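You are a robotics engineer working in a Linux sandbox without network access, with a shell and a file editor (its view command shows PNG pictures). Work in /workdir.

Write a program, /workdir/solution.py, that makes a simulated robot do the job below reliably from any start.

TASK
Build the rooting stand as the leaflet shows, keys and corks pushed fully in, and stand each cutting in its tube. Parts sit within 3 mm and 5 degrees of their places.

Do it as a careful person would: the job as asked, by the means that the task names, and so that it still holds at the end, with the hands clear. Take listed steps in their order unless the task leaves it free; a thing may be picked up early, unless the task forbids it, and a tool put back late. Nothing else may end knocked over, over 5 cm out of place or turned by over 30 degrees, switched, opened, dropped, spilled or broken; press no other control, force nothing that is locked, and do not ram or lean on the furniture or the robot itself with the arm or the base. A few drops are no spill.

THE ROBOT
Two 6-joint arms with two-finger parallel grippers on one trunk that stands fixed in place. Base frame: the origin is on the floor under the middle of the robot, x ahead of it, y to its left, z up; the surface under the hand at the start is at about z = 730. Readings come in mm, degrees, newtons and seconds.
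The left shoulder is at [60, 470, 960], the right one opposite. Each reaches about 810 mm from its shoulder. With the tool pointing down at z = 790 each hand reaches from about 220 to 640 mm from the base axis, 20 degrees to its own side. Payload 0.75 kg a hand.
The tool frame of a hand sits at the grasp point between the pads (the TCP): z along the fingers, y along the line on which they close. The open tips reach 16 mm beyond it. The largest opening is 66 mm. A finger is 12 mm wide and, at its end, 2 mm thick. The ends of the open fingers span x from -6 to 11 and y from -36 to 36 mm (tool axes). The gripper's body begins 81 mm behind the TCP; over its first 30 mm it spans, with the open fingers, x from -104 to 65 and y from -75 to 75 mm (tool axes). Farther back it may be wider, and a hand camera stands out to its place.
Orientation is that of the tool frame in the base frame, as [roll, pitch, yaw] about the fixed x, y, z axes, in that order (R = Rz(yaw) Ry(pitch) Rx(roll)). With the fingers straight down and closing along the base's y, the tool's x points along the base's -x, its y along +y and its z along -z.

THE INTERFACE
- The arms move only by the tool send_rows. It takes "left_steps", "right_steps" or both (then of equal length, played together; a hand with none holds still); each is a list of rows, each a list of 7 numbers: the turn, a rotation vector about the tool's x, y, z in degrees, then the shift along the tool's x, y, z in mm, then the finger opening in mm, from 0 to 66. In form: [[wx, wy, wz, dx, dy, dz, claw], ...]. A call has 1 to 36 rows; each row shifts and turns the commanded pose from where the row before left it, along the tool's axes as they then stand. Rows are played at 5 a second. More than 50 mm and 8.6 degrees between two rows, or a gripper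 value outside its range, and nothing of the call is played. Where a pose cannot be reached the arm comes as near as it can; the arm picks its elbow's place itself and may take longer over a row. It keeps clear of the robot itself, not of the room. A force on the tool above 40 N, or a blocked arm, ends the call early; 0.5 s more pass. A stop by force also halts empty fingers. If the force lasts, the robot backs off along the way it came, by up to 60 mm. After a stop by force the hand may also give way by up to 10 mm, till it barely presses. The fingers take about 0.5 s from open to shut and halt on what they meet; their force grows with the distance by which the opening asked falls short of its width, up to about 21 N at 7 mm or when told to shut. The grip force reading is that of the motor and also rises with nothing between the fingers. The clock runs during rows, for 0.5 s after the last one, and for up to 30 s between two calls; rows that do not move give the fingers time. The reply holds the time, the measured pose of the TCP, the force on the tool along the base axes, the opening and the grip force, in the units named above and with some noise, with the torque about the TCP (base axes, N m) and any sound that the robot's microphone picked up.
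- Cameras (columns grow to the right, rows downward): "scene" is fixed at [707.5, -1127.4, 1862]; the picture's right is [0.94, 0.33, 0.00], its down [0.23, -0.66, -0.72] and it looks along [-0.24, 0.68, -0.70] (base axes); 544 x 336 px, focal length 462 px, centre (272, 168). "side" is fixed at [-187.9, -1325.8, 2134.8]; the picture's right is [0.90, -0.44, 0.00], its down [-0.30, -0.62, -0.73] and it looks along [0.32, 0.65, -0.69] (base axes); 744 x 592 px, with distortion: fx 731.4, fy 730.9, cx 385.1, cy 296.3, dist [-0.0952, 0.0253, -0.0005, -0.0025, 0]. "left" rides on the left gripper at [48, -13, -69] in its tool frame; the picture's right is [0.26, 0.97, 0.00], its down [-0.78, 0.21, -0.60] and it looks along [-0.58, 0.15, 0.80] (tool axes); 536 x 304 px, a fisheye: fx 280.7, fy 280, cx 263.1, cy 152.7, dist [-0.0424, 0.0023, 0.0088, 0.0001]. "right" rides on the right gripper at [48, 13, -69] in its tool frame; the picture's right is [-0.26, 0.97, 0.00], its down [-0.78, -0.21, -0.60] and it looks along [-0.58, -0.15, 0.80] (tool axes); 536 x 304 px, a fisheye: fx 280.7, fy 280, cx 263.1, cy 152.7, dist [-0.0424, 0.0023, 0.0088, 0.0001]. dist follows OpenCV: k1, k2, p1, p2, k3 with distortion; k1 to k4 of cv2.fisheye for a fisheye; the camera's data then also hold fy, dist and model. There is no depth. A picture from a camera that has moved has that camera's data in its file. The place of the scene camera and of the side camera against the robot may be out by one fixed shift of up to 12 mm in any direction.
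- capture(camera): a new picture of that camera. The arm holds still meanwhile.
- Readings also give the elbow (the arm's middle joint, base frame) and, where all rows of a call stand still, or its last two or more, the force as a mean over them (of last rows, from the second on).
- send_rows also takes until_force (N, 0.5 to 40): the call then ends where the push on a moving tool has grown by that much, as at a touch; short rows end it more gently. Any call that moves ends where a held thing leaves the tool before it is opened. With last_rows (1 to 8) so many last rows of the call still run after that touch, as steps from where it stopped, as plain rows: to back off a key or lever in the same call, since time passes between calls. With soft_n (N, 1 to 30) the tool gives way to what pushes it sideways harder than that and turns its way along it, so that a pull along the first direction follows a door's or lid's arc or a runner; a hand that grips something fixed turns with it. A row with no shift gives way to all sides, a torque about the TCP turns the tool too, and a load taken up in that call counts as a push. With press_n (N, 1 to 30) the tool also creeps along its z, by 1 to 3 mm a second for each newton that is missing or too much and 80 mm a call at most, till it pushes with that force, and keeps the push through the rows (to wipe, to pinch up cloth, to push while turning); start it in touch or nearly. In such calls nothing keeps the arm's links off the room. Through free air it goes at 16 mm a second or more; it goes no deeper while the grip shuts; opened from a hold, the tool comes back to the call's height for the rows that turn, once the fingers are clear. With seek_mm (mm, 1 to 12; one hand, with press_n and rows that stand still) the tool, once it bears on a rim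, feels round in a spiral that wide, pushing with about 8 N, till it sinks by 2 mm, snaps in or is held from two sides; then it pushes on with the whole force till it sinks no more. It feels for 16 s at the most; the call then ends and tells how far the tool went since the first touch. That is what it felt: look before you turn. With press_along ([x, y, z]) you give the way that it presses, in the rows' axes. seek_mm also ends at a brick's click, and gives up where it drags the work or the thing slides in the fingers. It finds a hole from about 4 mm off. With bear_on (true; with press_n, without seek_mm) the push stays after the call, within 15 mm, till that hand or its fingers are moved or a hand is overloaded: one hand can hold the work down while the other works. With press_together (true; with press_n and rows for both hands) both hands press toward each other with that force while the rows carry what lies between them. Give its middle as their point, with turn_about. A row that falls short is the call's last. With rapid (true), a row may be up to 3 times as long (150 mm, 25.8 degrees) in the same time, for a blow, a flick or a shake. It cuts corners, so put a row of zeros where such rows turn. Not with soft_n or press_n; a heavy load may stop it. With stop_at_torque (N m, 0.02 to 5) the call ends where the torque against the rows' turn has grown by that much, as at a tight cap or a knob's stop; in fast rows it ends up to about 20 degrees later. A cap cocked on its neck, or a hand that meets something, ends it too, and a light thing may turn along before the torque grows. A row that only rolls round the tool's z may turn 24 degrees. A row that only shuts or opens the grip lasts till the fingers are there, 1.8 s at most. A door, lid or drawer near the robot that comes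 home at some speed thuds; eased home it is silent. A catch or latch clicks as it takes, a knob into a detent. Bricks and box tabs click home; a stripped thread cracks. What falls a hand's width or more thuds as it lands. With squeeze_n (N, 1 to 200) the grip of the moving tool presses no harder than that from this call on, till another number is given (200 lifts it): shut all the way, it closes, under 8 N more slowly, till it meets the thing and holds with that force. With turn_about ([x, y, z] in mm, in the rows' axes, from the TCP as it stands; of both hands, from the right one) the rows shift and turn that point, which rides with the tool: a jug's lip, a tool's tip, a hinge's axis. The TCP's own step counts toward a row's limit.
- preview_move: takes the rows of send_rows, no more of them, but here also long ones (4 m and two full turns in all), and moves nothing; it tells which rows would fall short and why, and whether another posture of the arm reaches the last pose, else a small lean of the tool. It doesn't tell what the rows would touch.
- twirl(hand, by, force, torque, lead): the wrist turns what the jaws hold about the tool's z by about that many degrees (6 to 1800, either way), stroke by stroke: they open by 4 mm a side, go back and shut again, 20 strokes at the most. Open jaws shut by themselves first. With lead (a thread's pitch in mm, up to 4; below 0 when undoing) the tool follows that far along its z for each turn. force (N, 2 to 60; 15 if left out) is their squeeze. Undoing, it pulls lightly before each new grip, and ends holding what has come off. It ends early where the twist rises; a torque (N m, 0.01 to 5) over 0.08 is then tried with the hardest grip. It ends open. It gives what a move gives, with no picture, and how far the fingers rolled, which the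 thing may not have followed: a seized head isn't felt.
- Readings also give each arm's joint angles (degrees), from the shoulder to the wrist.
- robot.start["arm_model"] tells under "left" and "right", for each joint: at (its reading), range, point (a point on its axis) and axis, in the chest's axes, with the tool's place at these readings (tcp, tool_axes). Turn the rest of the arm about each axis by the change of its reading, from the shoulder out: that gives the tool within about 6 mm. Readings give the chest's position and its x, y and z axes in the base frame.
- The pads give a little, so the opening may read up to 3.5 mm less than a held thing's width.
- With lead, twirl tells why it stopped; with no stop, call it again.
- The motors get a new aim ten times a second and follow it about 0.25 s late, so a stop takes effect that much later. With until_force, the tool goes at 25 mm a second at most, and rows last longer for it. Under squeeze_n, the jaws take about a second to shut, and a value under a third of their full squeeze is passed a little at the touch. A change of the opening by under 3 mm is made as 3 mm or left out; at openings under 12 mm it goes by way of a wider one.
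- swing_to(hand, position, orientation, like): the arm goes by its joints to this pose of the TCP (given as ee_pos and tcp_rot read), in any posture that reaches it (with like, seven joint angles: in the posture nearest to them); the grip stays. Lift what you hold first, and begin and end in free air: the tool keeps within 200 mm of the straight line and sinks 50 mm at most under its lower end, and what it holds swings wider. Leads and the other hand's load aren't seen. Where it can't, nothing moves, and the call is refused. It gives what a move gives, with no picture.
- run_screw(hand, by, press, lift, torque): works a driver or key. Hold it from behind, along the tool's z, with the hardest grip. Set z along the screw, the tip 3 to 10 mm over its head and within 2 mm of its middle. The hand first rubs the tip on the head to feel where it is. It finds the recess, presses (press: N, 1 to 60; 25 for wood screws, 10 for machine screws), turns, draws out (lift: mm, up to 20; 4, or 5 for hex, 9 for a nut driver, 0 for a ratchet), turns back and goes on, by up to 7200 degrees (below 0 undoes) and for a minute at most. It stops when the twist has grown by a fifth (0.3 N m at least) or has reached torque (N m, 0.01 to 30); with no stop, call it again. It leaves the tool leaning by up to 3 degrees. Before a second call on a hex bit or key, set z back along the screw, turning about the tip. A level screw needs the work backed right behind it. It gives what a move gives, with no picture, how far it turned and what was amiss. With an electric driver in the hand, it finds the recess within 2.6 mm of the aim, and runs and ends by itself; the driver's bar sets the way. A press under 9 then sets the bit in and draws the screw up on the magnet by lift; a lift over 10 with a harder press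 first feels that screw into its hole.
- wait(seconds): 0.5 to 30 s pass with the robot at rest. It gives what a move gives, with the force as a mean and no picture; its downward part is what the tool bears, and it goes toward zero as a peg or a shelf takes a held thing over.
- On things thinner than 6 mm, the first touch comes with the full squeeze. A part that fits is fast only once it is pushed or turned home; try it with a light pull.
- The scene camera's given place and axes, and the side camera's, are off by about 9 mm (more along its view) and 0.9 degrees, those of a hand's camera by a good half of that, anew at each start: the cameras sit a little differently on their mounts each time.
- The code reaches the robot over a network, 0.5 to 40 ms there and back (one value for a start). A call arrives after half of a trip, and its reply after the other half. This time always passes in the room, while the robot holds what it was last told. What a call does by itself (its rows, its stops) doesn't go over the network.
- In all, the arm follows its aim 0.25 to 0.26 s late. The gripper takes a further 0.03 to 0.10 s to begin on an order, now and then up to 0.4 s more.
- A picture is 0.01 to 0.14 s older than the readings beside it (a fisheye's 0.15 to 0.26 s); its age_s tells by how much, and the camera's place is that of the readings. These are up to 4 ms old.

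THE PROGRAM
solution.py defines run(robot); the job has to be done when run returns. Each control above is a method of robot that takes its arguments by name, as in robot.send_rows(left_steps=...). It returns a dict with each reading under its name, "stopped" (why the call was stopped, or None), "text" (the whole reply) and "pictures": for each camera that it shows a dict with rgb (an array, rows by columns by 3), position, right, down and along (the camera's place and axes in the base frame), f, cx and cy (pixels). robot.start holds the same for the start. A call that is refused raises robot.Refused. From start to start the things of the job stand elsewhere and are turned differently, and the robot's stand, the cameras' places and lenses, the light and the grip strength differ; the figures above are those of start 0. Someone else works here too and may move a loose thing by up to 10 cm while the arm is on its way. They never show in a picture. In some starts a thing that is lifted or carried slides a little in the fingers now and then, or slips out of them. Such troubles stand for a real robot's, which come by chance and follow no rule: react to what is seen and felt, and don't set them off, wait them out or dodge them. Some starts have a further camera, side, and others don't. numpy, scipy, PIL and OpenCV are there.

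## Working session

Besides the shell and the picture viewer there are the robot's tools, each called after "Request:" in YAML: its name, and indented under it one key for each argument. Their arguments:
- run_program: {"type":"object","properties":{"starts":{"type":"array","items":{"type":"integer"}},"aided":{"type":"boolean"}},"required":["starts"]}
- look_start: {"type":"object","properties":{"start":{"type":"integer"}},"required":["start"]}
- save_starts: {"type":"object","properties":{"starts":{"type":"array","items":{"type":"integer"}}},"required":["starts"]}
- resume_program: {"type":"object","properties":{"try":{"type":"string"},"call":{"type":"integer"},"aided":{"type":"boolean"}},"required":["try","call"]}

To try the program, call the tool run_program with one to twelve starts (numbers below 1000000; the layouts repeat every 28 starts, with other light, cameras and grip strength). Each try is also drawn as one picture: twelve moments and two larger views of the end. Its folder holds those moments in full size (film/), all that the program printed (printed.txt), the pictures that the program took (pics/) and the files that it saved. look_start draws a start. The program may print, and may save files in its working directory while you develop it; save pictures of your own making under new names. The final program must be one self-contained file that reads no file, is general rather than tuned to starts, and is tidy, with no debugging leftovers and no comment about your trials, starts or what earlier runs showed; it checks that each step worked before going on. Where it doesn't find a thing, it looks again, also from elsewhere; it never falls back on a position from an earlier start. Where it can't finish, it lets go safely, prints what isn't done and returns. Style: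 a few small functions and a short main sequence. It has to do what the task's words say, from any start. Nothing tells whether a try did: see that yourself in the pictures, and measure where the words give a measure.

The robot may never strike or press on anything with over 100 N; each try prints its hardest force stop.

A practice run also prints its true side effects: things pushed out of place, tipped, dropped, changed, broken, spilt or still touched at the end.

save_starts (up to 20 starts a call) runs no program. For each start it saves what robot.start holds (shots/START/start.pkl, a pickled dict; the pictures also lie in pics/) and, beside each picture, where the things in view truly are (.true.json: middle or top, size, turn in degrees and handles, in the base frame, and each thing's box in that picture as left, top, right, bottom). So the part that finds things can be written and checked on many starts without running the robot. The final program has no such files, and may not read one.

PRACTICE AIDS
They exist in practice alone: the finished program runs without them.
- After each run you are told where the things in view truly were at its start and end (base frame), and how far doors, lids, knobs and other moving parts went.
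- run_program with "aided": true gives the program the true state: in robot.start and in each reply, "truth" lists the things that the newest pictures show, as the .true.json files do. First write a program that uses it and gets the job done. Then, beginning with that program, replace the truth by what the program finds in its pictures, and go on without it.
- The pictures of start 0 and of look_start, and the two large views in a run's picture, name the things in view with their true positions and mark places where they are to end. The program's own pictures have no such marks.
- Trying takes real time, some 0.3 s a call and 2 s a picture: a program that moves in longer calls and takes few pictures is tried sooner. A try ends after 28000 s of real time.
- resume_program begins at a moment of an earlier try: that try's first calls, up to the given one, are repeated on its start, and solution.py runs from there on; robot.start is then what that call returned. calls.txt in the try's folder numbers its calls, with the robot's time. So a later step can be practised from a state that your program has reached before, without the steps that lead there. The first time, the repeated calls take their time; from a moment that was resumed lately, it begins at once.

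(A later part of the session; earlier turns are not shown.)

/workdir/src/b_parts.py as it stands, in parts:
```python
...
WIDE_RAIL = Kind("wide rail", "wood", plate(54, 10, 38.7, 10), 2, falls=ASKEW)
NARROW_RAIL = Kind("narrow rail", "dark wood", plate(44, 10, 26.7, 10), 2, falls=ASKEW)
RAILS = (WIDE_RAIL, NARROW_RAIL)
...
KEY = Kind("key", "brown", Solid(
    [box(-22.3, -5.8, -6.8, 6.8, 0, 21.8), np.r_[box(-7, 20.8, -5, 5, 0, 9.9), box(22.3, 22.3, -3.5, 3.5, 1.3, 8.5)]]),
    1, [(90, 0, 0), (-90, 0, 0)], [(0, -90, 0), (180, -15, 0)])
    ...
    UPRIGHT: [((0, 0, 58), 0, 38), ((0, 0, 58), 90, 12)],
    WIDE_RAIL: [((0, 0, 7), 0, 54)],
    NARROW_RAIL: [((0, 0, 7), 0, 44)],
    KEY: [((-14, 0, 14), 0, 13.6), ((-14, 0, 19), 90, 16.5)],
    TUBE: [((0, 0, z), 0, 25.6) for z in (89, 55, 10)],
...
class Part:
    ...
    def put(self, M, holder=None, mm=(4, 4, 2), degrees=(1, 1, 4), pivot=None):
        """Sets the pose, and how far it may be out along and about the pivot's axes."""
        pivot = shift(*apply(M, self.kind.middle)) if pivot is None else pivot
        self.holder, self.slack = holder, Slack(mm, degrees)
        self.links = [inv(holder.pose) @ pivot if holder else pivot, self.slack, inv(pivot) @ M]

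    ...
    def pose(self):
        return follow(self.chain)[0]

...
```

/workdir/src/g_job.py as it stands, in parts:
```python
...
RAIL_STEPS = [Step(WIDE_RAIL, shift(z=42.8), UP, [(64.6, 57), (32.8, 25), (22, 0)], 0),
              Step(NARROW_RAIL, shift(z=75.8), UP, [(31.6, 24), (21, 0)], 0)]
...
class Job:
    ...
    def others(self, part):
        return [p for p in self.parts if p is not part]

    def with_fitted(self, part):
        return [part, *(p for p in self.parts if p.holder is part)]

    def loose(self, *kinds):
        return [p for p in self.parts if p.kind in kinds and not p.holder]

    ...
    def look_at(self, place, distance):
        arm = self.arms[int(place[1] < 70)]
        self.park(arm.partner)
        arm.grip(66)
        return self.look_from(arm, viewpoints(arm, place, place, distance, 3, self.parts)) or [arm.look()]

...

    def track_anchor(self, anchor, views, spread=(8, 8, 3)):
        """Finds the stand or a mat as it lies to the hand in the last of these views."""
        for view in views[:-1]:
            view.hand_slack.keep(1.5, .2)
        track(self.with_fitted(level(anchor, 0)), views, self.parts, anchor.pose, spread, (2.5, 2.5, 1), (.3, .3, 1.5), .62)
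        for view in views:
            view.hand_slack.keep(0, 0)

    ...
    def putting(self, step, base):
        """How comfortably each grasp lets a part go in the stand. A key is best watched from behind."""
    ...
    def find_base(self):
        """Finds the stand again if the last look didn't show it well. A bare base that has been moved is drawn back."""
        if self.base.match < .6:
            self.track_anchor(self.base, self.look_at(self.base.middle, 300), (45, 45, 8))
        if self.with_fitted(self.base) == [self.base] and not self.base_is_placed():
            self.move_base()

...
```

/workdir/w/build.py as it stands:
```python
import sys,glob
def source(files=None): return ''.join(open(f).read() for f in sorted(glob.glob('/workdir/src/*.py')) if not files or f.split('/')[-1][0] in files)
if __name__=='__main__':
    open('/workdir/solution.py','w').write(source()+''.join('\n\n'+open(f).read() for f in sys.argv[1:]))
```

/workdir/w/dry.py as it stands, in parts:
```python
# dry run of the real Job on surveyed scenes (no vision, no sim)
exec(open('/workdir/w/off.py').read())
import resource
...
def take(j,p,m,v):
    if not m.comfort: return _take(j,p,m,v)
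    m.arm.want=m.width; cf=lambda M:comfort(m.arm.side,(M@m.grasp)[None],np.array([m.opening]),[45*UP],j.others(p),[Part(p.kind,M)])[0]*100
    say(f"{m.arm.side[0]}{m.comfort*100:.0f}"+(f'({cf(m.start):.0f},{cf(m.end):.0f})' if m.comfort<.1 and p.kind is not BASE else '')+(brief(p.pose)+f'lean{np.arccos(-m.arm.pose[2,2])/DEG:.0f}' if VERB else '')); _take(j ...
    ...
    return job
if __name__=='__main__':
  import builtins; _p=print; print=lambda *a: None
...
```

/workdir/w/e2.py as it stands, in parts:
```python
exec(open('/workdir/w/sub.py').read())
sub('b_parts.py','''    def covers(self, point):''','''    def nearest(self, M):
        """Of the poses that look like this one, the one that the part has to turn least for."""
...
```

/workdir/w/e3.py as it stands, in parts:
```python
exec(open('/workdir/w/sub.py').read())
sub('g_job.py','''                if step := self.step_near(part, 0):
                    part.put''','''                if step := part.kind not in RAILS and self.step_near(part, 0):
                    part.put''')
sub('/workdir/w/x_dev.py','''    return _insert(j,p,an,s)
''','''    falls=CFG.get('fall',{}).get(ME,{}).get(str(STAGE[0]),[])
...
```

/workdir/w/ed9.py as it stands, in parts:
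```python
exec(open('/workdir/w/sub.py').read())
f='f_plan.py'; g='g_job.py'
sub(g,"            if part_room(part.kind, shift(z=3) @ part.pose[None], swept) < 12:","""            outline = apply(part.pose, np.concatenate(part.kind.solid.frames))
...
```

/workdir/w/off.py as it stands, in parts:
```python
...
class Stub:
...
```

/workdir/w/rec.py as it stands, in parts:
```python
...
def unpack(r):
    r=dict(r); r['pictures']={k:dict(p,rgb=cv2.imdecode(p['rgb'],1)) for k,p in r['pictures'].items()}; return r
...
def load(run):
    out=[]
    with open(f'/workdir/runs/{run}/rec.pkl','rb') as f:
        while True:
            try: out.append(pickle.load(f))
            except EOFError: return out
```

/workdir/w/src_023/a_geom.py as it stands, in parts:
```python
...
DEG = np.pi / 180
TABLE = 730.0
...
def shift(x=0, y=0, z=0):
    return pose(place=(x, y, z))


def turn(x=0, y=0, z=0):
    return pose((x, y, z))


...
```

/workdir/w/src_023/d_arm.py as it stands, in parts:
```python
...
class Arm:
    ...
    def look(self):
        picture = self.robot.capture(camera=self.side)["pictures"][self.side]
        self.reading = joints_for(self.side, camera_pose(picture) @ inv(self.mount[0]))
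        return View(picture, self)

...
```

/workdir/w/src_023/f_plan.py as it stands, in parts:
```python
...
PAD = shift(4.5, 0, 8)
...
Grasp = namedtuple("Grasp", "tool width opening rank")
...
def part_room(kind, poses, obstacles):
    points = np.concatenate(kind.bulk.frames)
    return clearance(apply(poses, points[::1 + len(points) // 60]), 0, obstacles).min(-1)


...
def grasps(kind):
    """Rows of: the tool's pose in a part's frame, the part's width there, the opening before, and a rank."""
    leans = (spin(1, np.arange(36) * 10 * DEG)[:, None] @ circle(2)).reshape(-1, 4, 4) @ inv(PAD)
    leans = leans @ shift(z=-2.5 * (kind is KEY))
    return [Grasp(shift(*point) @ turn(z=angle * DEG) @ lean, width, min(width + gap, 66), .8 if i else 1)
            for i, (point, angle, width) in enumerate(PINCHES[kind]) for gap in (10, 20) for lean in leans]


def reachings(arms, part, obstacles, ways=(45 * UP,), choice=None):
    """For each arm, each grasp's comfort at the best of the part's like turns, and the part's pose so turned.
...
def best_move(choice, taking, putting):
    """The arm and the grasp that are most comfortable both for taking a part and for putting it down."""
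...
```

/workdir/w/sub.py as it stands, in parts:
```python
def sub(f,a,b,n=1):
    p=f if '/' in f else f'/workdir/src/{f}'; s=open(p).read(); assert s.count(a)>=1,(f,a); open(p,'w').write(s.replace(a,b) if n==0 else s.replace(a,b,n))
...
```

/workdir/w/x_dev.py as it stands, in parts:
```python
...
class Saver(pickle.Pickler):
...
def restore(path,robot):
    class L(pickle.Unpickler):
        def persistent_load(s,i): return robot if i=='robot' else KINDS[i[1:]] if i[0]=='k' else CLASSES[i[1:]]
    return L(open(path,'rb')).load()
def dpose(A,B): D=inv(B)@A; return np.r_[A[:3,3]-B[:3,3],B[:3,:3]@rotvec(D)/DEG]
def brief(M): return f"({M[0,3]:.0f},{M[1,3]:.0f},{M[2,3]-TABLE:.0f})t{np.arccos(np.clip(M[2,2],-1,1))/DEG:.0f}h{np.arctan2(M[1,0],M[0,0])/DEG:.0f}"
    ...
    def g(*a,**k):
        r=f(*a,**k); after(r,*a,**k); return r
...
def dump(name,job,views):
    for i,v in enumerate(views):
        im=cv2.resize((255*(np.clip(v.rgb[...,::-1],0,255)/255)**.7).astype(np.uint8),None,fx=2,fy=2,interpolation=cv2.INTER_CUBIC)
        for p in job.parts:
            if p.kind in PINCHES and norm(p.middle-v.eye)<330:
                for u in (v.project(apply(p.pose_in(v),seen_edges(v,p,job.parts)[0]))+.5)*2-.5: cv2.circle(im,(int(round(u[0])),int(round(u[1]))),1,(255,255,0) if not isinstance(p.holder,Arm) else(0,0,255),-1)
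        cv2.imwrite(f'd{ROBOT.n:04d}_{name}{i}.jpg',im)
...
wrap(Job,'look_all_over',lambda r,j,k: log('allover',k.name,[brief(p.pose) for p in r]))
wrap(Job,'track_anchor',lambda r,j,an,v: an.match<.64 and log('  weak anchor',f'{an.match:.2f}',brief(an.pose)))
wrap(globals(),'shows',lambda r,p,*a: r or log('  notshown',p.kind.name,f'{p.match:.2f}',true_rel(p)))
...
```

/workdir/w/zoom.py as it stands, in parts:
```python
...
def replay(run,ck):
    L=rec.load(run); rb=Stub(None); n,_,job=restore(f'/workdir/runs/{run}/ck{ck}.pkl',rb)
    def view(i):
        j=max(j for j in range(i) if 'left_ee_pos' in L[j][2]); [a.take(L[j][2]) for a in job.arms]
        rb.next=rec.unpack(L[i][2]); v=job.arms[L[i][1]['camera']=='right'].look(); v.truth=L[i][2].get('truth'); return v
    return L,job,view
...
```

```bash
cd /workdir; for s in 182 183 185 188; do echo == $s; grep -n "FAIL\|located\|stage\|took\|DROP\|lookedfor\|checked\|allover\|plan\|aside\|^.....\? end" runs/028_start$s/log.txt | tail -32 | cut -c1-200; ls runs/028_start$s/*.pkl; done
```

```text
== 182
228:[235] checked 0.3 [95.1 -0.4  6.9] z[-0.1 -0.1] h179.8 m0.76 base 0.78 TRUE ight[95.  1. 57.]t0 
233:[241] checked 0.4 [-94.8  -0.    7. ] z[0. 0.] h0.2 m0.74 base 0.77 TRUE ight[-94.  -1.  57.]t0 
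240:[249] located wide rail (570,297,8)t0h-2 TRUE d[-3.  2. -0.]t0
247:[257] took wide rail m0.77 comfort 0.42 w54 lean 0 left (569,296,7)t0h178
251:[259] DROP wide rail (421,54,127)t5h34 [  8.7  39.4 127. ] z[ 0.1 -4.8] h3.6
261:[269] located wide rail (378,85,8)t8h17 TRUE d[-5.  0.  2.]t172
262:[269] lookedfor wide rail [-13.2  88.4   7.5] z[-6.5  4.3] h-13.6 1.40 TRUE ight[95.  1. 57.]t0 ight[-94.  -1.  57.]t0 
263:[269] FAIL the wide rail has slipped out of the fingers
268:[275] checked 0.4 [95.  -0.7  7. ] z[-0.2  0.2] h179.9 m0.75 base 0.77 TRUE ight[95.  1. 57.]t0 
273:[281] checked 0.4 [-94.5  -0.4   7. ] z[-0.2  0.3] h-0.3 m0.74 base 0.76 TRUE ight[-94.  -1.  57.]t0 
280:[288] located wide rail (378,86,8)t7h17 TRUE d[-4.  1.  2.]t172
281:[288] plan 0.0000 0
282:[288] FAIL the wide rail can't be reached
288:[295] checked 0.2 [94.8 -0.5  6.8] z[0.1 0.1] h179.8 m0.75 base 0.78 TRUE ight[95.  1. 57.]t0 
293:[301] checked 0.5 [-94.6  -0.8   7.1] z[-0.1  0.2] h0.3 m0.71 base 0.76 TRUE ight[-94.  -1.  57.]t0 
300:[308] located wide rail (378,86,7)t7h-163 TRUE d[-4.  1.  1.]t172
301:[308] plan 0.0000 0
302:[308] FAIL the wide rail can't be reached
308:[316] checked 0.3 [94.5 -0.3  6.9] z[0.3 0.1] h-179.8 m0.75 base 0.75 TRUE ight[95.  1. 57.]t0 
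313:[322] checked 0.2 [-94.6  -0.3   6.8] z[-0.1  0.1] h0.1 m0.72 base 0.77 TRUE ight[-94.  -1.  57.]t0 
320:[330] located wide rail (378,87,9)t7h17 TRUE d[-4.  2.  3.]t172
321:[330] plan 0.0000 0
322:[330] FAIL the wide rail can't be reached
328:[337] checked 0.5 [94.6 -0.3  7.1] z[ 0.3 -0.1] h-179.7 m0.74 base 0.76 TRUE ight[95.  1. 57.]t0 
333:[343] checked 0.5 [-94.6  -0.6   7.1] z[-0.   0.2] h-0.2 m0.74 base 0.76 TRUE ight[-94.  -1.  57.]t0 
340:[350] located wide rail (379,87,9)t8h-163 TRUE d[-4.  2.  2.]t172
341:[350] plan 0.0000 0
342:[350] FAIL the wide rail can't be reached
345:    pickle.dump([(p.kind.name,p.pose) for p in job.parts],open(f'parts{i}.pkl','wb')); log('==== stage',i,f'cpu {time.process_time()-T0:.0f}'); STAGE[:]=i,0; stages[i]()
356:    self.set_aside(part, aside, views)
360:  File "solution.py", line 1633, in set_aside
370:[351] end TRUE ight[95.  1. 57.]t0 ight[-94.  -1.  57.]t0 
runs/028_start182/ck1.pkl
runs/028_start182/ck2.pkl
runs/028_start182/ck3.pkl
runs/028_start182/ck4.pkl
runs/028_start182/parts0.pkl
runs/028_start182/parts1.pkl
runs/028_start182/parts2.pkl
runs/028_start182/parts3.pkl
runs/028_start182/parts4.pkl
runs/028_start182/rec.pkl
== 183
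180:[185] FAIL the wide rail has slipped out of the fingers
186:[191] located wide rail (348,16,68)t23h31 TRUE d[-0. -5. -0.]t23
192:[197] took wide rail m0.77 comfort 0.28 w54 lean 25 right (347,17,69)t23h31
197:[203] ends [ 2.  -1.  26.5] [ 2.  -2.1 25. ]
203:[207] DROP wide rail (339,24,128)t10h31 [ -2.8   7.6 127.5] z[-0.4  9.9] h0.8
212:[216] located wide rail (318,78,2)t0h-149 TRUE d[-0. -3.  2.]t180
213:[216] lookedfor wide rail [ 6.7 65.   1.6] z[-0.3 -0. ] h-179.4 1.30 TRUE ight[-95.   1.  57.]t0 ight[96. -0. 57.]t0 
214:[216] FAIL the wide rail has slipped out of the fingers
219:[222] checked 0.3 [95.  -0.3  6.9] z[-0.2  0.3] h179.6 m0.71 base 0.73 TRUE ight[-95.   1.  57.]t0 
224:[228] checked 0.2 [-95.2   0.1   6.8] z[-0.   0.3] h-179.5 m0.71 base 0.73 TRUE ight[96. -0. 57.]t0 
231:[235] located wide rail (318,80,2)t3h-150 TRUE d[-1. -1.  2.]t180
232:[235] plan 0.0000 0
233:[235] FAIL the wide rail can't be reached
239:[242] checked 0.0 [94.8 -0.2  6.6] z[0.3 0.1] h179.6 m0.73 base 0.73 TRUE ight[-95.   1.  57.]t0 
244:[248] checked -0.1 [-95.    0.3   6.5] z[ 0.1 -0.1] h-179.5 m0.69 base 0.73 TRUE ight[96. -0. 57.]t0 
251:[255] located wide rail (318,81,2)t0h31 TRUE d[-0. -0.  2.]t180
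252:[255] plan 0.0000 0
253:[255] FAIL the wide rail can't be reached
259:[263] checked -0.1 [94.9 -0.1  6.5] z[ 0.1 -0.2] h179.6 m0.77 base 0.75 TRUE ight[-95.   1.  57.]t0 
264:[269] checked -0.1 [-95.1  -0.1   6.5] z[-0.   0.2] h-179.6 m0.73 base 0.75 TRUE ight[96. -0. 57.]t0 
271:[276] located wide rail (318,81,1)t0h-149 TRUE d[-0. -0.  1.]t180
272:[276] plan 0.0000 0
273:[276] FAIL the wide rail can't be reached
279:[283] checked 0.1 [95.  -0.4  6.7] z[-0. -0.] h179.9 m0.71 base 0.74 TRUE ight[-95.   1.  57.]t0 
284:[289] checked 0.1 [-95.    0.1   6.7] z[ 0.1 -0.1] h179.9 m0.75 base 0.75 TRUE ight[96. -0. 57.]t0 
291:[296] located wide rail (318,80,2)t0h-149 TRUE d[-0. -1.  2.]t180
292:[296] plan 0.0000 0
293:[296] FAIL the wide rail can't be reached
296:    pickle.dump([(p.kind.name,p.pose) for p in job.parts],open(f'parts{i}.pkl','wb')); log('==== stage',i,f'cpu {time.process_time()-T0:.0f}'); STAGE[:]=i,0; stages[i]()
307:    self.set_aside(part, aside, views)
311:  File "solution.py", line 1633, in set_aside
321:[297] end TRUE ight[-95.   1.  57.]t0 ight[96. -0. 57.]t0 
runs/028_start183/ck1.pkl
runs/028_start183/ck2.pkl
runs/028_start183/ck3.pkl
runs/028_start183/ck4.pkl
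runs/028_start183/parts0.pkl
runs/028_start183/parts1.pkl
runs/028_start183/parts2.pkl
runs/028_start183/parts3.pkl
runs/028_start183/parts4.pkl
runs/028_start183/rec.pkl
== 185
204:[215] took wide rail m0.79 comfort 0.73 w54 lean 0 left (504,317,8)t0h179
208:[217] DROP wide rail (390,20,122)t3h32 [  3.9   2.1 120.5] z[ 0.  -3.4] h3.1
218:[227] located wide rail (354,73,18)t4h-151 TRUE d[ 4. -5. 14.]t176
219:[227] lookedfor wide rail [-2.6 66.2 16.4] z[ 3.6 -2.3] h-179.6 1.45 TRUE ight[95. -0. 57.]t0 ight[-95.  -1.  57.]t0 
220:[227] FAIL the wide rail has slipped out of the fingers
225:[233] checked 0.0 [95.1  0.1  6.6] z[-0. -0.] h179.3 m0.69 base 0.74 TRUE ight[95. -0. 57.]t0 
230:[239] checked 0.1 [-95.5  -0.4   6.7] z[0.  0.2] h-0.4 m0.66 base 0.71 TRUE ight[-95.  -1.  57.]t0 
237:[246] located wide rail (354,79,6)t3h-154 TRUE d[4. 1. 2.]t176
238:[246] plan 0.0000 0
239:[246] FAIL the wide rail can't be reached
245:[253] checked 0.3 [94.9 -0.2  6.9] z[0.2 0.2] h179.4 m0.73 base 0.73 TRUE ight[95. -0. 57.]t0 
250:[259] checked 0.4 [-95.1  -0.7   7. ] z[-0.2  0.4] h-0.0 m0.66 base 0.71 TRUE ight[-95.  -1.  57.]t0 
257:[266] located wide rail (353,79,8)t4h-154 TRUE d[3. 1. 4.]t176
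258:[266] plan 0.0000 0
259:[266] FAIL the wide rail can't be reached
265:[273] checked -0.0 [94.8 -0.4  6.6] z[0.3 0.5] h179.1 m0.71 base 0.73 TRUE ight[95. -0. 57.]t0 
270:[279] checked 0.2 [-95.3  -0.2   6.8] z[-0.1  0. ] h0.1 m0.66 base 0.70 TRUE ight[-95.  -1.  57.]t0 
277:[286] located wide rail (353,79,7)t3h26 TRUE d[3. 1. 3.]t176
278:[286] plan 0.0000 0
279:[286] FAIL the wide rail can't be reached
285:[293] checked 0.5 [95.  -0.2  7.1] z[0.1 0.1] h179.4 m0.71 base 0.73 TRUE ight[95. -0. 57.]t0 
290:[299] checked 0.1 [-95.1  -0.5   6.7] z[-0.2  0.1] h-0.2 m0.68 base 0.74 TRUE ight[-95.  -1.  57.]t0 
297:[306] located wide rail (353,80,7)t6h26 TRUE d[3. 1. 3.]t176
298:[306] plan 0.0000 0
299:[306] FAIL the wide rail can't be reached
305:[313] checked 0.1 [94.7  0.1  6.7] z[ 0.4 -0. ] h179.5 m0.69 base 0.73 TRUE ight[95. -0. 57.]t0 
310:[319] checked 0.2 [-95.1  -0.3   6.8] z[-0.2  0. ] h0.1 m0.66 base 0.73 TRUE ight[-95.  -1.  57.]t0 
317:[326] located wide rail (353,81,8)t4h26 TRUE d[3. 3. 4.]t176
318:[326] plan 0.0000 0
325:[333] FAIL the wide rail has been moved, or something is in the fingers' way
328:    pickle.dump([(p.kind.name,p.pose) for p in job.parts],open(f'parts{i}.pkl','wb')); log('==== stage',i,f'cpu {time.process_time()-T0:.0f}'); STAGE[:]=i,0; stages[i]()
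348:[334] end TRUE ight[95. -0. 57.]t0 ight[-95.  -1.  57.]t0 
runs/028_start185/ck1.pkl
runs/028_start185/ck2.pkl
runs/028_start185/ck3.pkl
runs/028_start185/ck4.pkl
runs/028_start185/parts0.pkl
runs/028_start185/parts1.pkl
runs/028_start185/parts2.pkl
runs/028_start185/parts3.pkl
runs/028_start185/parts4.pkl
runs/028_start185/rec.pkl
== 188
178:[184] located wide rail (393,50,24)t0h18 TRUE d[-4.  4.  9.]t143
179:[184] lookedfor wide rail [ 10.6 -76.1  23.7] z[-0.2  0. ] h-12.3 1.28 TRUE ight[95.  1. 57.]t0 ight[-95.  -1.  57.]t0 
180:[184] FAIL the wide rail has slipped out of the fingers
185:[190] checked 0.3 [95.1  0.3  6.9] z[ 0.3 -0. ] h0.1 m0.75 base 0.78 TRUE ight[95.  1. 57.]t0 
191:[197] checked 0.6 [-95.   -0.1   7.2] z[ 0.4 -0.4] h-0.1 m0.65 base 0.70 TRUE ight[-95.  -1.  57.]t0 
197:[203] located wide rail (383,39,18)t37h-160 TRUE d[-15.  -4.   2.]t143
198:[203] plan 0.0000 0
199:[203] FAIL the wide rail can't be reached
205:[210] checked 0.4 [95.5  0.3  7. ] z[-0.1 -0.1] h-0.4 m0.75 base 0.78 TRUE ight[95.  1. 57.]t0 
211:[217] checked 0.6 [-95.   -0.    7.2] z[ 0.2 -0.3] h-0.1 m0.69 base 0.74 TRUE ight[-95.  -1.  57.]t0 
217:[223] located wide rail (396,43,18)t37h-160 TRUE d[-2. -0.  2.]t143
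218:[223] plan 0.0000 0
219:[223] FAIL the wide rail can't be reached
225:[230] checked 0.4 [95.6  0.2  7. ] z[-0.1  0.1] h0.3 m0.75 base 0.78 TRUE ight[95.  1. 57.]t0 
231:[237] checked 0.7 [-95.9   0.2   7.3] z[ 0.7 -0.4] h-0.8 m0.65 base 0.72 TRUE ight[-95.  -1.  57.]t0 
237:[243] located wide rail (397,43,17)t37h-160 TRUE d[-1. -0.  1.]t143
238:[243] plan 0.0000 0
239:[243] FAIL the wide rail can't be reached
245:[250] checked 0.4 [95.4  0.3  7. ] z[0.2 0.1] h-0.2 m0.74 base 0.77 TRUE ight[95.  1. 57.]t0 
251:[257] checked 0.5 [-95.2   0.3   7.1] z[ 0.3 -0.5] h-0.5 m0.69 base 0.75 TRUE ight[-95.  -1.  57.]t0 
257:[263] located wide rail (397,43,17)t37h-160 TRUE d[-1. -0.  1.]t143
258:[263] plan 0.0000 0
259:[263] FAIL the wide rail can't be reached
265:[270] checked 0.4 [95.3  0.2  7. ] z[ 0.2 -0. ] h-0.1 m0.76 base 0.78 TRUE ight[95.  1. 57.]t0 
271:[277] checked 0.9 [-94.7   0.2   7.5] z[-0.1 -0.5] h-0.1 m0.64 base 0.73 TRUE ight[-95.  -1.  57.]t0 
277:[283] located wide rail (396,42,17)t39h-160 TRUE d[-2. -1.  0.]t143
278:[283] plan 0.0000 0
279:[283] FAIL the wide rail can't be reached
282:    pickle.dump([(p.kind.name,p.pose) for p in job.parts],open(f'parts{i}.pkl','wb')); log('==== stage',i,f'cpu {time.process_time()-T0:.0f}'); STAGE[:]=i,0; stages[i]()
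293:    self.set_aside(part, aside, views)
297:  File "solution.py", line 1633, in set_aside
307:[284] end TRUE ight[95.  1. 57.]t0 ight[-95.  -1.  57.]t0 
runs/028_start188/ck1.pkl
runs/028_start188/ck2.pkl
runs/028_start188/ck3.pkl
runs/028_start188/ck4.pkl
runs/028_start188/parts0.pkl
runs/028_start188/parts1.pkl
runs/028_start188/parts2.pkl
runs/028_start188/parts3.pkl
runs/028_start188/parts4.pkl
runs/028_start188/rec.pkl
```

```bash
cd /workdir; cp -r src w/src_028; python3 - <<'E'
exec(open('w/sub.py').read())
sub('b_parts.py','''    WIDE_RAIL: [((0, 0, 7), 0, 54)],
    NARROW_RAIL: [((0, 0, 7), 0, 44)],
''','''    **{kind: [((0, 0, 7), 0, 2 * half), *(((x, 0, 7), 90, 25.2) for x in (-26, 26)), ((0, half / 2 + 6.7, 7), 0, half - 13.4)]
       for kind, half in zip(RAILS, (27, 22))},
''')
sub('f_plan.py','''    leans = leans @ shift(z=-2.5 * (kind is KEY))
    return [Grasp(shift(*point) @ turn(z=angle * DEG) @ lean, width, min(width + gap, 66), .8 if i else 1)''','''    leans, lesser = leans @ shift(z=-2.5 * (kind is KEY)), .3 if kind in RAILS else .8
    return [Grasp(shift(*point) @ turn(z=angle * DEG) @ lean, width, min(width + gap, 66), lesser if i else 1)''')
sub('/workdir/w/x_dev.py','lambda r,j,an,v: an.match','lambda r,j,an,v,*a,**k: an.match')
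E
cat > w/r1.py <<'E'
exec(open('/workdir/w/off.py').read())
exec(open('/workdir/w/x_dev.py').read().split("def dpose")[0].split("CFG=")[0]+"\n"+"\n".join(l for l in open('/workdir/w/x_dev.py').read().split("def dpose")[0].split("\n")[3:]))
import time
def pz(x,y,z,t,h,sg): return shift(x,y,TABLE+z)@turn(z=h*DEG)@turn(x=sg*t*DEG)
for s,(x,y,z,t,h) in {182:(378,86,8,7,17),183:(318,80,2,0,31),185:(353,79,7,4,26),188:(396,43,17,37,-160)}.items():
    n,_,job=restore(f'/workdir/runs/028_start{s}/ck4.pkl',None)
    part=job.loose(WIDE_RAIL)[0]; step=RAIL_STEPS[0]
    t0=time.process_time(); putting=job.putting(step,job.base.pose); t1=time.process_time()
    m=best_move(grasps(WIDE_RAIL),reachings(job.arms,part,job.others(part)),putting); print(s,'normal',round(m.comfort,3),m.width,m.arm.side,f'cpu {t1-t0:.1f} {time.process_time()-t1:.1f}')
    for sg in(1,-1):
        part.put(pz(x,y,z,t,h,sg)); 
        pen=part_room(WIDE_RAIL,part.pose[None],job.with_fitted(job.base))
        tk=reachings(job.arms,part,job.others(part))
        m=best_move(grasps(WIDE_RAIL),tk,putting); G=grasps(WIDE_RAIL); W=np.array([g.width for g in G]); 
        print('  ',sg,'pen',pen,round(m.comfort,4),m.width,m.opening,m.arm.side,(m.grasp@PAD)[:3,3],m.grasp[:3,2],{round(w,1):[round(float(max((tk[a][0]*putting[a][0])[W==w].max() for a in job.arms)),4),round(float(max(tk[a][0][W==w].max() for a in job.arms)),3)] for w in set(W)})
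E
python3 w/r1.py
```

```text
182 normal 0.414 54 left cpu 0.1 0.1
   1 pen [-1.8] 0.0103 13.6 33.6 left [ 0.  20.2  7. ] [ 0.  0. -1.] {np.float64(25.2): [0.0074, 0.109], np.float64(13.6): [0.0103, 0.109], np.float64(54.0): [0.0, -0.0]}
   -1 pen [0.6] 0.0104 13.6 33.6 left [ 0.  20.2  7. ] [ 0.  0. -1.] {np.float64(25.2): [0.0074, 0.109], np.float64(13.6): [0.0104, 0.109], np.float64(54.0): [0.0, -0.0]}
183 normal 0.657 54 left cpu 0.1 0.1
   1 pen [-0.7] 0.0121 13.6 33.6 left [ 0.  20.2  7. ] [ 0.  0. -1.] {np.float64(25.2): [0.0121, 0.11], np.float64(13.6): [0.0121, 0.11], np.float64(54.0): [0.0, -0.0]}
   -1 pen [-0.7] 0.0121 13.6 33.6 left [ 0.  20.2  7. ] [ 0.  0. -1.] {np.float64(25.2): [0.0121, 0.11], np.float64(13.6): [0.0121, 0.11], np.float64(54.0): [0.0, -0.0]}
185 normal 0.577 54 left cpu 0.1 0.1
   1 pen [0.7] 0.0121 13.6 33.6 left [ 0.  20.2  7. ] [ 0.  0. -1.] {np.float64(25.2): [0.0108, 0.11], np.float64(13.6): [0.0121, 0.11], np.float64(54.0): [0.0, -0.0]}
   -1 pen [1.7] 0.0654 54 64 left [0. 0. 7.] [ 0.2  0.  -1. ] {np.float64(25.2): [0.0108, 0.11], np.float64(13.6): [0.0121, 0.11], np.float64(54.0): [0.0654, 0.072]}
188 normal 0.646 54 left cpu 0.1 0.1
   1 pen [0.3] 0.0046 25.2 45.2 left [-26.   0.   7.] [-0.  -0.2 -1. ] {np.float64(25.2): [0.0046, 0.07], np.float64(13.6): [0.0025, 0.033], np.float64(54.0): [0.0, -0.0]}
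   -1 pen [0.8] 0.0006 25.2 35.2 left [-26.   0.   7.] [ 0.   0.5 -0.9] {np.float64(25.2): [0.0006, 0.051], np.float64(13.6): [0.0, 0.008], np.float64(54.0): [0.0, -0.0]}
```

```bash
cd /workdir; cat runs/02*/log.txt | grep "took .* rail" | awk '{print $7}' | sort -n | head -20 | tr '\n' ' '; echo; cat runs/02*/log.txt | grep -c "took .* rail"; cat src/d_arm.py
```

```text
0.00 0.04 0.09 0.12 0.28 0.31 0.32 0.35 0.39 0.42 0.42 0.46 0.46 0.47 0.51 0.52 0.53 0.57 0.57 0.57 
104


# ---------------------------------------------------------------- arms

SHOULDERS = {"left": (60.3, 469.7, 959.8), "right": (60.3, -469.7, 959.8)}
LINKS = ((0, 0, 0), (0, 0, 0), (59.5, 0, 300), (0, 0, 299.7), (0, 0, 0), (0, 0, 199.6))
AXES = (2, 1, 1, 2, 1, 2)
JOINT_LOW = np.radians([-120, -60, 17, -130, 12, -170])
JOINT_HIGH = np.radians([120, 70, 165, 130, 124, 170])
JOINT_PLAY = np.radians([.16, .9, .48, .15, .22, .17])

HAND_BULK = Kind("hand", "", Solid([np.r_[box(-1, 10, -16, 16, 13, 13), box(-27, 29, -42, 42, -78, -60)],
                                    box(-104, 70, -75, 75, -135, -78), box(-50, 50, -50, 50, -250, -135)], step=50))
FOREARM = Kind("forearm", "", Solid([box(-45, 45, -45, 45, -40, 330)], step=50))


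def tool_pose(side, joints, count=6):
    """The tool's pose, or that of the link after so many joints."""
    M = shift(*SHOULDERS[side])
    for i, (link, axis) in enumerate(zip(LINKS[:count], AXES)):
        M = M @ shift(*link) @ spin(axis, joints[..., i])
    return M


def joints_for(side, M):
    """Joint angles for tool poses; a pose out of reach gives a straight elbow."""
    x, y, z = np.moveaxis(M[..., :3, 3] - LINKS[5][2] * M[..., :3, 2] - SHOULDERS[side], -1, 0)
    upper, fore, crook = norm(LINKS[2]), LINKS[3][2], np.arctan2(LINKS[2][0], LINKS[2][2])
    bend = np.arccos(np.clip((x * x + y * y + z * z - upper ** 2 - fore ** 2) / (2 * upper * fore), -1, 1))
    waist = np.arctan2(y, x)
    lean = np.arctan2(np.hypot(x, y), z) - np.arctan2(fore * np.sin(bend), upper + fore * np.cos(bend))
    W = spin(1, -lean - bend) @ spin(2, -waist) @ M
    return np.stack([waist, lean - crook, bend + crook, np.arctan2(W[..., 1, 2], W[..., 0, 2]),
                     np.arccos(np.clip(W[..., 2, 2], -1, 1)), np.arctan2(W[..., 2, 1], -W[..., 2, 0])], -1)


def sag(joints):
    """How far the arm's weight draws each joint from its aim."""
    upper, fore, hand = np.sin([joints[..., 1] + .2, joints[..., 1:3].sum(-1), joints[..., [1, 2, 4]].sum(-1)])
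    return np.stack([0 * hand, .85 * upper + .55 * fore + .15 * hand, .25 * fore + .07 * hand, 0 * hand, .4 * hand, 0 * hand], -1) * DEG


def camera_pose(picture):
    axes = np.c_[picture["right"], picture["down"], picture["along"]]
    return pose(Rotation.from_matrix(axes).as_matrix(), picture["position"])


class Arm:
    """One arm. Its poses are true ones: the joints' readings plus offsets that the pictures give."""

    def __init__(self, robot, side, sounds):
        self.robot, self.side, self.sounds, self.partner = robot, side, sounds, self
        self.offsets = [Slack(0, np.eye(3)[axis] * d) for axis, d in zip(AXES, (.5, .5, .5, 2, 2, 3))]
        self.mount = [inv(self.read_pose(robot.start)) @ camera_pose(robot.start["pictures"][side]), Slack(5, .4)]
        self.take(robot.start)
        self.aim, self.aim_known, self.opening = self.reading - sag(self.reading), True, 66

    def read_pose(self, reply):
        rotation = Rotation.from_euler("xyz", reply[f"{self.side}_tcp_rot"], degrees=True)
        return pose(rotation.as_matrix(), reply[f"{self.side}_ee_pos"])

    def take(self, reply):
        self.reading = joints_for(self.side, self.read_pose(reply))
        self.force, self.posture = np.array(reply[f"{self.side}_contact_force"]), list(reply[f"{self.side}_joint angles"])
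        self.width, self.partner.width = (reply[f"{arm.side}_gripper_width"] for arm in (self, self.partner))
        self.sounds += (reply.get("heard") or "").replace(",", " ").split()

    @property
    def joints(self):
        return self.reading + [s.x.sum() for s in self.offsets]

    @property
    def pose(self):
        return tool_pose(self.side, self.joints)

    @property
    def chain(self):
        links = [(shift(*link) @ spin(axis, q), s) for link, axis, q, s in zip(LINKS, AXES, self.reading, self.offsets)]
        return [shift(*SHOULDERS[self.side]), *itertools.chain(*links)]

    @property
    def body(self):
        return [Part(HAND_BULK, self.pose), Part(FOREARM, tool_pose(self.side, self.joints, 3))]

    def look(self):
        picture = self.robot.capture(camera=self.side)["pictures"][self.side]
        self.reading = joints_for(self.side, camera_pose(picture) @ inv(self.mount[0]))
        return View(picture, self)

    def send(self, aims, **options):
        """Plays a row for each of these aims of the joints; tells whether all were played."""
        aims = sweep(self.side, [self.aim, *aims], 46, 8)
        for start in range(0, len(aims), 36):
            poses = tool_pose(self.side, np.array([self.aim, *aims[start:start + 36]]))
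            rows = [np.r_[rotvec(D) / DEG, D[:3, 3], self.opening].tolist() for D in inv(poses[:-1]) @ poses[1:]]
            reply = self.robot.send_rows(**{f"{self.side}_steps": rows}, **options)
            self.take(reply)
            self.aim = aims[start:start + 36][-1]
            if reply["stopped"] or "out of reach" in reply["text"] or "press_n" in options:
                self.aim, self.aim_known = self.reading - sag(self.reading), False
                return False
        return True

    def follow(self, path, touching=False, **options):
        """Goes through joint angles, leading each joint by the play of its friction."""
        path = np.array([self.joints, *path])
        earlier = path[np.maximum(np.arange(1, len(path)) - 2, 0)]
        lead = JOINT_PLAY * np.clip((path[1:] - earlier) / (.12 * DEG), -1, 1)
        aims = path[1:] + self.reading - self.joints - sag(path[1:]) + lead
        done = self.send([*aims, aims[-1]], **options)
        if done and not touching and norm(self.force) < 22:
            self.correct_aim(lead[-1])
        return done

    def correct_aim(self, lead):
        """The robot doesn't tell its aim, so it is reckoned from where the joints come to rest in free air."""
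        off, moved = self.reading - sag(self.reading) + lead - self.aim, abs(lead) / JOINT_PLAY
        usual = .4 * DEG + JOINT_PLAY * (1.5 - .5 * moved)
        self.aim = self.aim + np.clip(.4 * moved * off, off - usual, off + usual)

    def renew_aim(self):
        """Gives the robot the aim outright, if a press or a stop has left it unknown."""
        if not self.aim_known:
            M = tool_pose(self.side, self.aim)
            angles = Rotation.from_matrix(M[:3, :3]).as_euler("xyz", degrees=True)
            with suppress(self.robot.Refused):
                self.take(self.robot.swing_to(hand=self.side, position=M[:3, 3].tolist(), orientation=angles.tolist(), like=self.posture))
                self.aim_known = True

    def line(self, target, step=10, **options):
        """Goes straight to a pose of the tool."""
        D = inv(self.pose) @ target
        count = int(max(norm(D[:3, 3]) / step, norm(rotvec(D)) / (4 * DEG))) + 1
        return self.follow(joints_for(self.side, glide(self.pose, target, count)), **options)

    def miss(self, target):
        """How far the fingertips and what lies around them are from a pose."""
        return norm(apply(self.pose - target, box(-40, 40, 0, 0, 0, 50)), axis=1).max()

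    def settle(self, target, tolerance, tries=5):
        """Goes to a pose, again and again till it is this near or clearly held up; gives what is missing."""
        for i in range(tries):
            if not self.line(target) or not tolerance < self.miss(target) < (7 if i else 15):
                break
        return self.miss(target)

    def grip(self, opening, force=200):
        if opening != self.opening:
            self.opening = float(opening)
            self.send([self.aim] * 4, squeeze_n=force)


def sweep(side, corners, mm=34, degrees=6.8):
    """Joint angles in small steps along straight lines in joint space."""
    path = []
    for a, b in zip(corners, corners[1:]):
        M = tool_pose(side, np.linspace(a, b, 11))
        D = inv(M[:-1]) @ M[1:]
        pace = max(norm(D[:, :3, 3], axis=1).max() / mm, Rotation.from_matrix(D[:, :3, :3]).magnitude().max() / DEG / degrees)
        path += list(np.linspace(a, b, int(max(10 * pace, abs(b - a).max() / DEG / degrees)) + 2)[1:])
```

```bash
cd /workdir; python3 - <<'E'
exec(open('w/sub.py').read())
sub('f_plan.py','.3 if kind in RAILS else .8','.5 if kind in RAILS else .8')
sub('g_job.py','''    def track_anchor(self, anchor, views, spread=(8, 8, 3)):
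        """Finds the stand or a mat as it lies to the hand in the last of these views."""
''','''    def track_anchor(self, anchor, views, spread=(8, 8, 3), enough=.62):
        """Finds the stand or a mat as it lies to the hand in the last of these views."""
''')
sub('g_job.py','(2.5, 2.5, 1), (.3, .3, 1.5), .62)','(2.5, 2.5, 1), (.3, .3, 1.5), enough)')
sub('g_job.py','''        """Finds the stand again if the last look didn't show it well. A bare base that has been moved is drawn back."""
        if self.base.match < .6:
            self.track_anchor(self.base, self.look_at(self.base.middle, 300), (45, 45, 8))
''','''        """Finds the stand again after trouble or a poor look at it. A bare base that has been moved is drawn back."""
        if self.troubled or self.base.match < .6:
            self.track_anchor(self.base, self.look_at(self.base.middle, 300), (45, 45, 8), 1)
''')
E
grep -n "track_anchor" src/*.py; sed -n 1,200p w/rec.py | head -60; grep -n "weak anchor\|FAIL\|SHOVED" runs/028_start180/log.txt | head; grep -n "go \|weak" runs/028_start184/log.txt | sed -n '/\[6[2-6][0-9]\]/p'
```

```text
src/g_job.py:241:    def track_anchor(self, anchor, views, spread=(8, 8, 3), enough=.62):
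src/g_job.py:255:            self.track_anchor(anchor, views)
src/g_job.py:352:        self.track_anchor(self.base, [arm.look()])
src/g_job.py:410:            self.track_anchor(self.base, views)
src/g_job.py:500:            self.track_anchor(self.base, self.look_at(self.base.middle, 300), (45, 45, 8), 1)
import pickle,time,cv2,numpy as np
def pack(r):
    r=dict(r); r['pictures']={k:dict(p,rgb=cv2.imencode('.png',p['rgb'])[1]) for k,p in (r.get('pictures') or {}).items()}; return r
def unpack(r):
    r=dict(r); r['pictures']={k:dict(p,rgb=cv2.imdecode(p['rgb'],1)) for k,p in r['pictures'].items()}; return r
class Rec:
    def __init__(s,robot): s.robot=robot; s.start=robot.start; s.Refused=robot.Refused; s.f=open('rec.pkl','wb'); s.n=0; s.last=robot.start; s.truth={}; s.log('start',{},robot.start)
    def log(s,name,kw,r): pickle.dump((name,kw,pack(r)),s.f); s.f.flush()
    def __getattr__(s,name):
        def call(**kw):
            r=getattr(s.robot,name)(**kw); s.n+=1; s.log(name,kw,r); s.last=r; return r
        return call
def load(run):
    out=[]
    with open(f'/workdir/runs/{run}/rec.pkl','rb') as f:
        while True:
            try: out.append(pickle.load(f))
            except EOFError: return out
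82:[91] SHOVED
104:[114]   weak anchor 0.31 (390,6,1)t0h30
108:[119]   weak anchor 0.33 (400,8,1)t0h29
112:[124]   weak anchor 0.32 (400,8,1)t0h29
114:[124] FAIL the base has been moved
549:[623]   go right [ 72.  41.  85. -60.  39.  33.] err [3.  0.5 1.5] 
550:[626]   go right [  39.   44.   77.   56.   41. -149.] err [-3.  -2.7 -0.7] 
551:[628]   weak anchor 0.64 (344,77,0)t0h17
554:[629] FAIL the upright won't go in
557:[631]   go right [-20. -15. 100.   0.  85.   0.] err [-5.7 -0.1  0.5] 
558:[632]   go left [-28.  30.  87.  -1.  63.  64.] err [ 0.7  2.7 -0.6] 
560:[633]   go right [ 48.  52.  49.  38.  50. -29.] err [0.2 2.9 1.7] 
561:[636]   go right [  71.   59.   66. -123.   31. -106.] err [ 1.2  0.1 -1.3] 
579:[656]   go right [-20. -15. 100.   0.  85.   0.] err [ 0.2 -3.2 -4.3] 
581:[658]   go left [-42.  17. 101. -17.  58.  49.] err [-0.2  0.6 -3. ] 
582:[660]   go left [-80.  49.  59.  36. 100.  22.] err [-0.6  2.3 -0.3] 
583:[662]   go left [-46.  55.  35.  -6. 104. 126.] err [3.  1.4 1.2] 
587:[665]   go left [-48.  48.  66.  -0.  65. 115.] err [ 1.3 -0.8  1.4] 
```

```bash
cd /workdir; cat > w/r2.py <<'E'
exec(open('/workdir/w/r1.py').read().split("import time\n")[0])
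def replay(run,ck,ns):
    L=rec.load(run); robot=Stub(None); n0,_,job=restore(f'/workdir/runs/{run}/ck{ck}.pkl',robot); V={}
    for n,(name,kw,r) in enumerate(L):
        if n>max(ns): break
        if n<n0: continue
        if name=='capture':
            if n in ns:
                robot.next=rec.unpack(r); V[n]=[a for a in job.arms if a.side==kw['camera']][0].look()
        elif 'left_ee_pos' in r:
            for a in job.arms: a.take(r)
    return job,V
if __name__=='__main__':
  job,V=replay('028_start184',2,[659,661,663]); print(V.keys())
  for x,y,h in ((344,77,17),(345,61,30),(300,40,30),(369,84,18),(420,110,10),(369,20,18)):
    for k in range(2):
        job.base.put(shift(x,y,TABLE)@turn(z=h*DEG)); t=time.process_time(); job.track_anchor(job.base,list(V.values()),(45,45,8),1); M=job.base.pose
        print((x,y,h),M[:3,3],np.arctan2(M[1,0],M[0,0])/DEG,job.base.match,time.process_time()-t)
E
python3 w/r2.py
```

```text
dict_keys([659, 661, 663])
(344, 77, 17) [368.1  83.8 730.3] 17.485692883094373 0.7765105404164019 1.1298476970000002
(344, 77, 17) [368.   83.8 730.2] 17.463598093887043 0.775490389230714 0.9475045619999998
(345, 61, 30) [368.   83.8 730.2] 17.450033731665894 0.7563552213210352 1.001726063
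(345, 61, 30) [368.   83.8 730.2] 17.44765524555179 0.759862040778688 1.0035668149999992
(300, 40, 30) [368.   83.7 730.2] 17.43004548170016 0.7332046307658627 1.0011970000000003
(300, 40, 30) [368.   83.8 730.2] 17.433235931497208 0.7331533800014711 1.0121323060000007
(369, 84, 18) [368.   83.8 730.2] 17.43387701241214 0.7866882007763638 0.9898791490000001
(369, 84, 18) [368.   83.8 730.2] 17.433049901100954 0.791756695583414 0.9767184350000004
(420, 110, 10) [368.   83.7 730.2] 17.42978777540276 0.7598635234942833 0.9522764380000002
(420, 110, 10) [367.9  83.7 730.1] 17.41931580179178 0.7599861839477944 1.2077205949999996
(369, 20, 18) [368.   83.7 730.1] 17.422183053670512 0.7636736823731605 1.0666572289999987
(369, 20, 18) [368.   83.7 730.1] 17.426861830063725 0.7635382189073828 0.9473307720000008
```

```bash
cd /workdir; python3 - <<'E'
import json
c=json.load(open('w/cfg.json')); c['cap']=1000
c['fall']['189']={"4":[[2,-12,8,-8,2]],"5":[[3,-14,6,-10,1],[0,18,8,10,-3]]}
c['fall']['190']={"4":[[-4,14,8,6,-3]],"5":[[5,12,8,8,2],[-8,-30,8,-4,6]]}
c['fall']['191']={"4":[[0,-45,8,0,4],[3,3,3,3,3]],"5":[[-3,45,8,0,-4]]}
c['fall']['181']['4']=[[2,-10,8,2,-1]]
c['shove']['191']=[15,18,0]
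json.dump(c,open('w/cfg.json','w'))
E
python3 w/build.py w/x_dev.py; python3 -m py_compile solution.py
```

```text
(no output)
```

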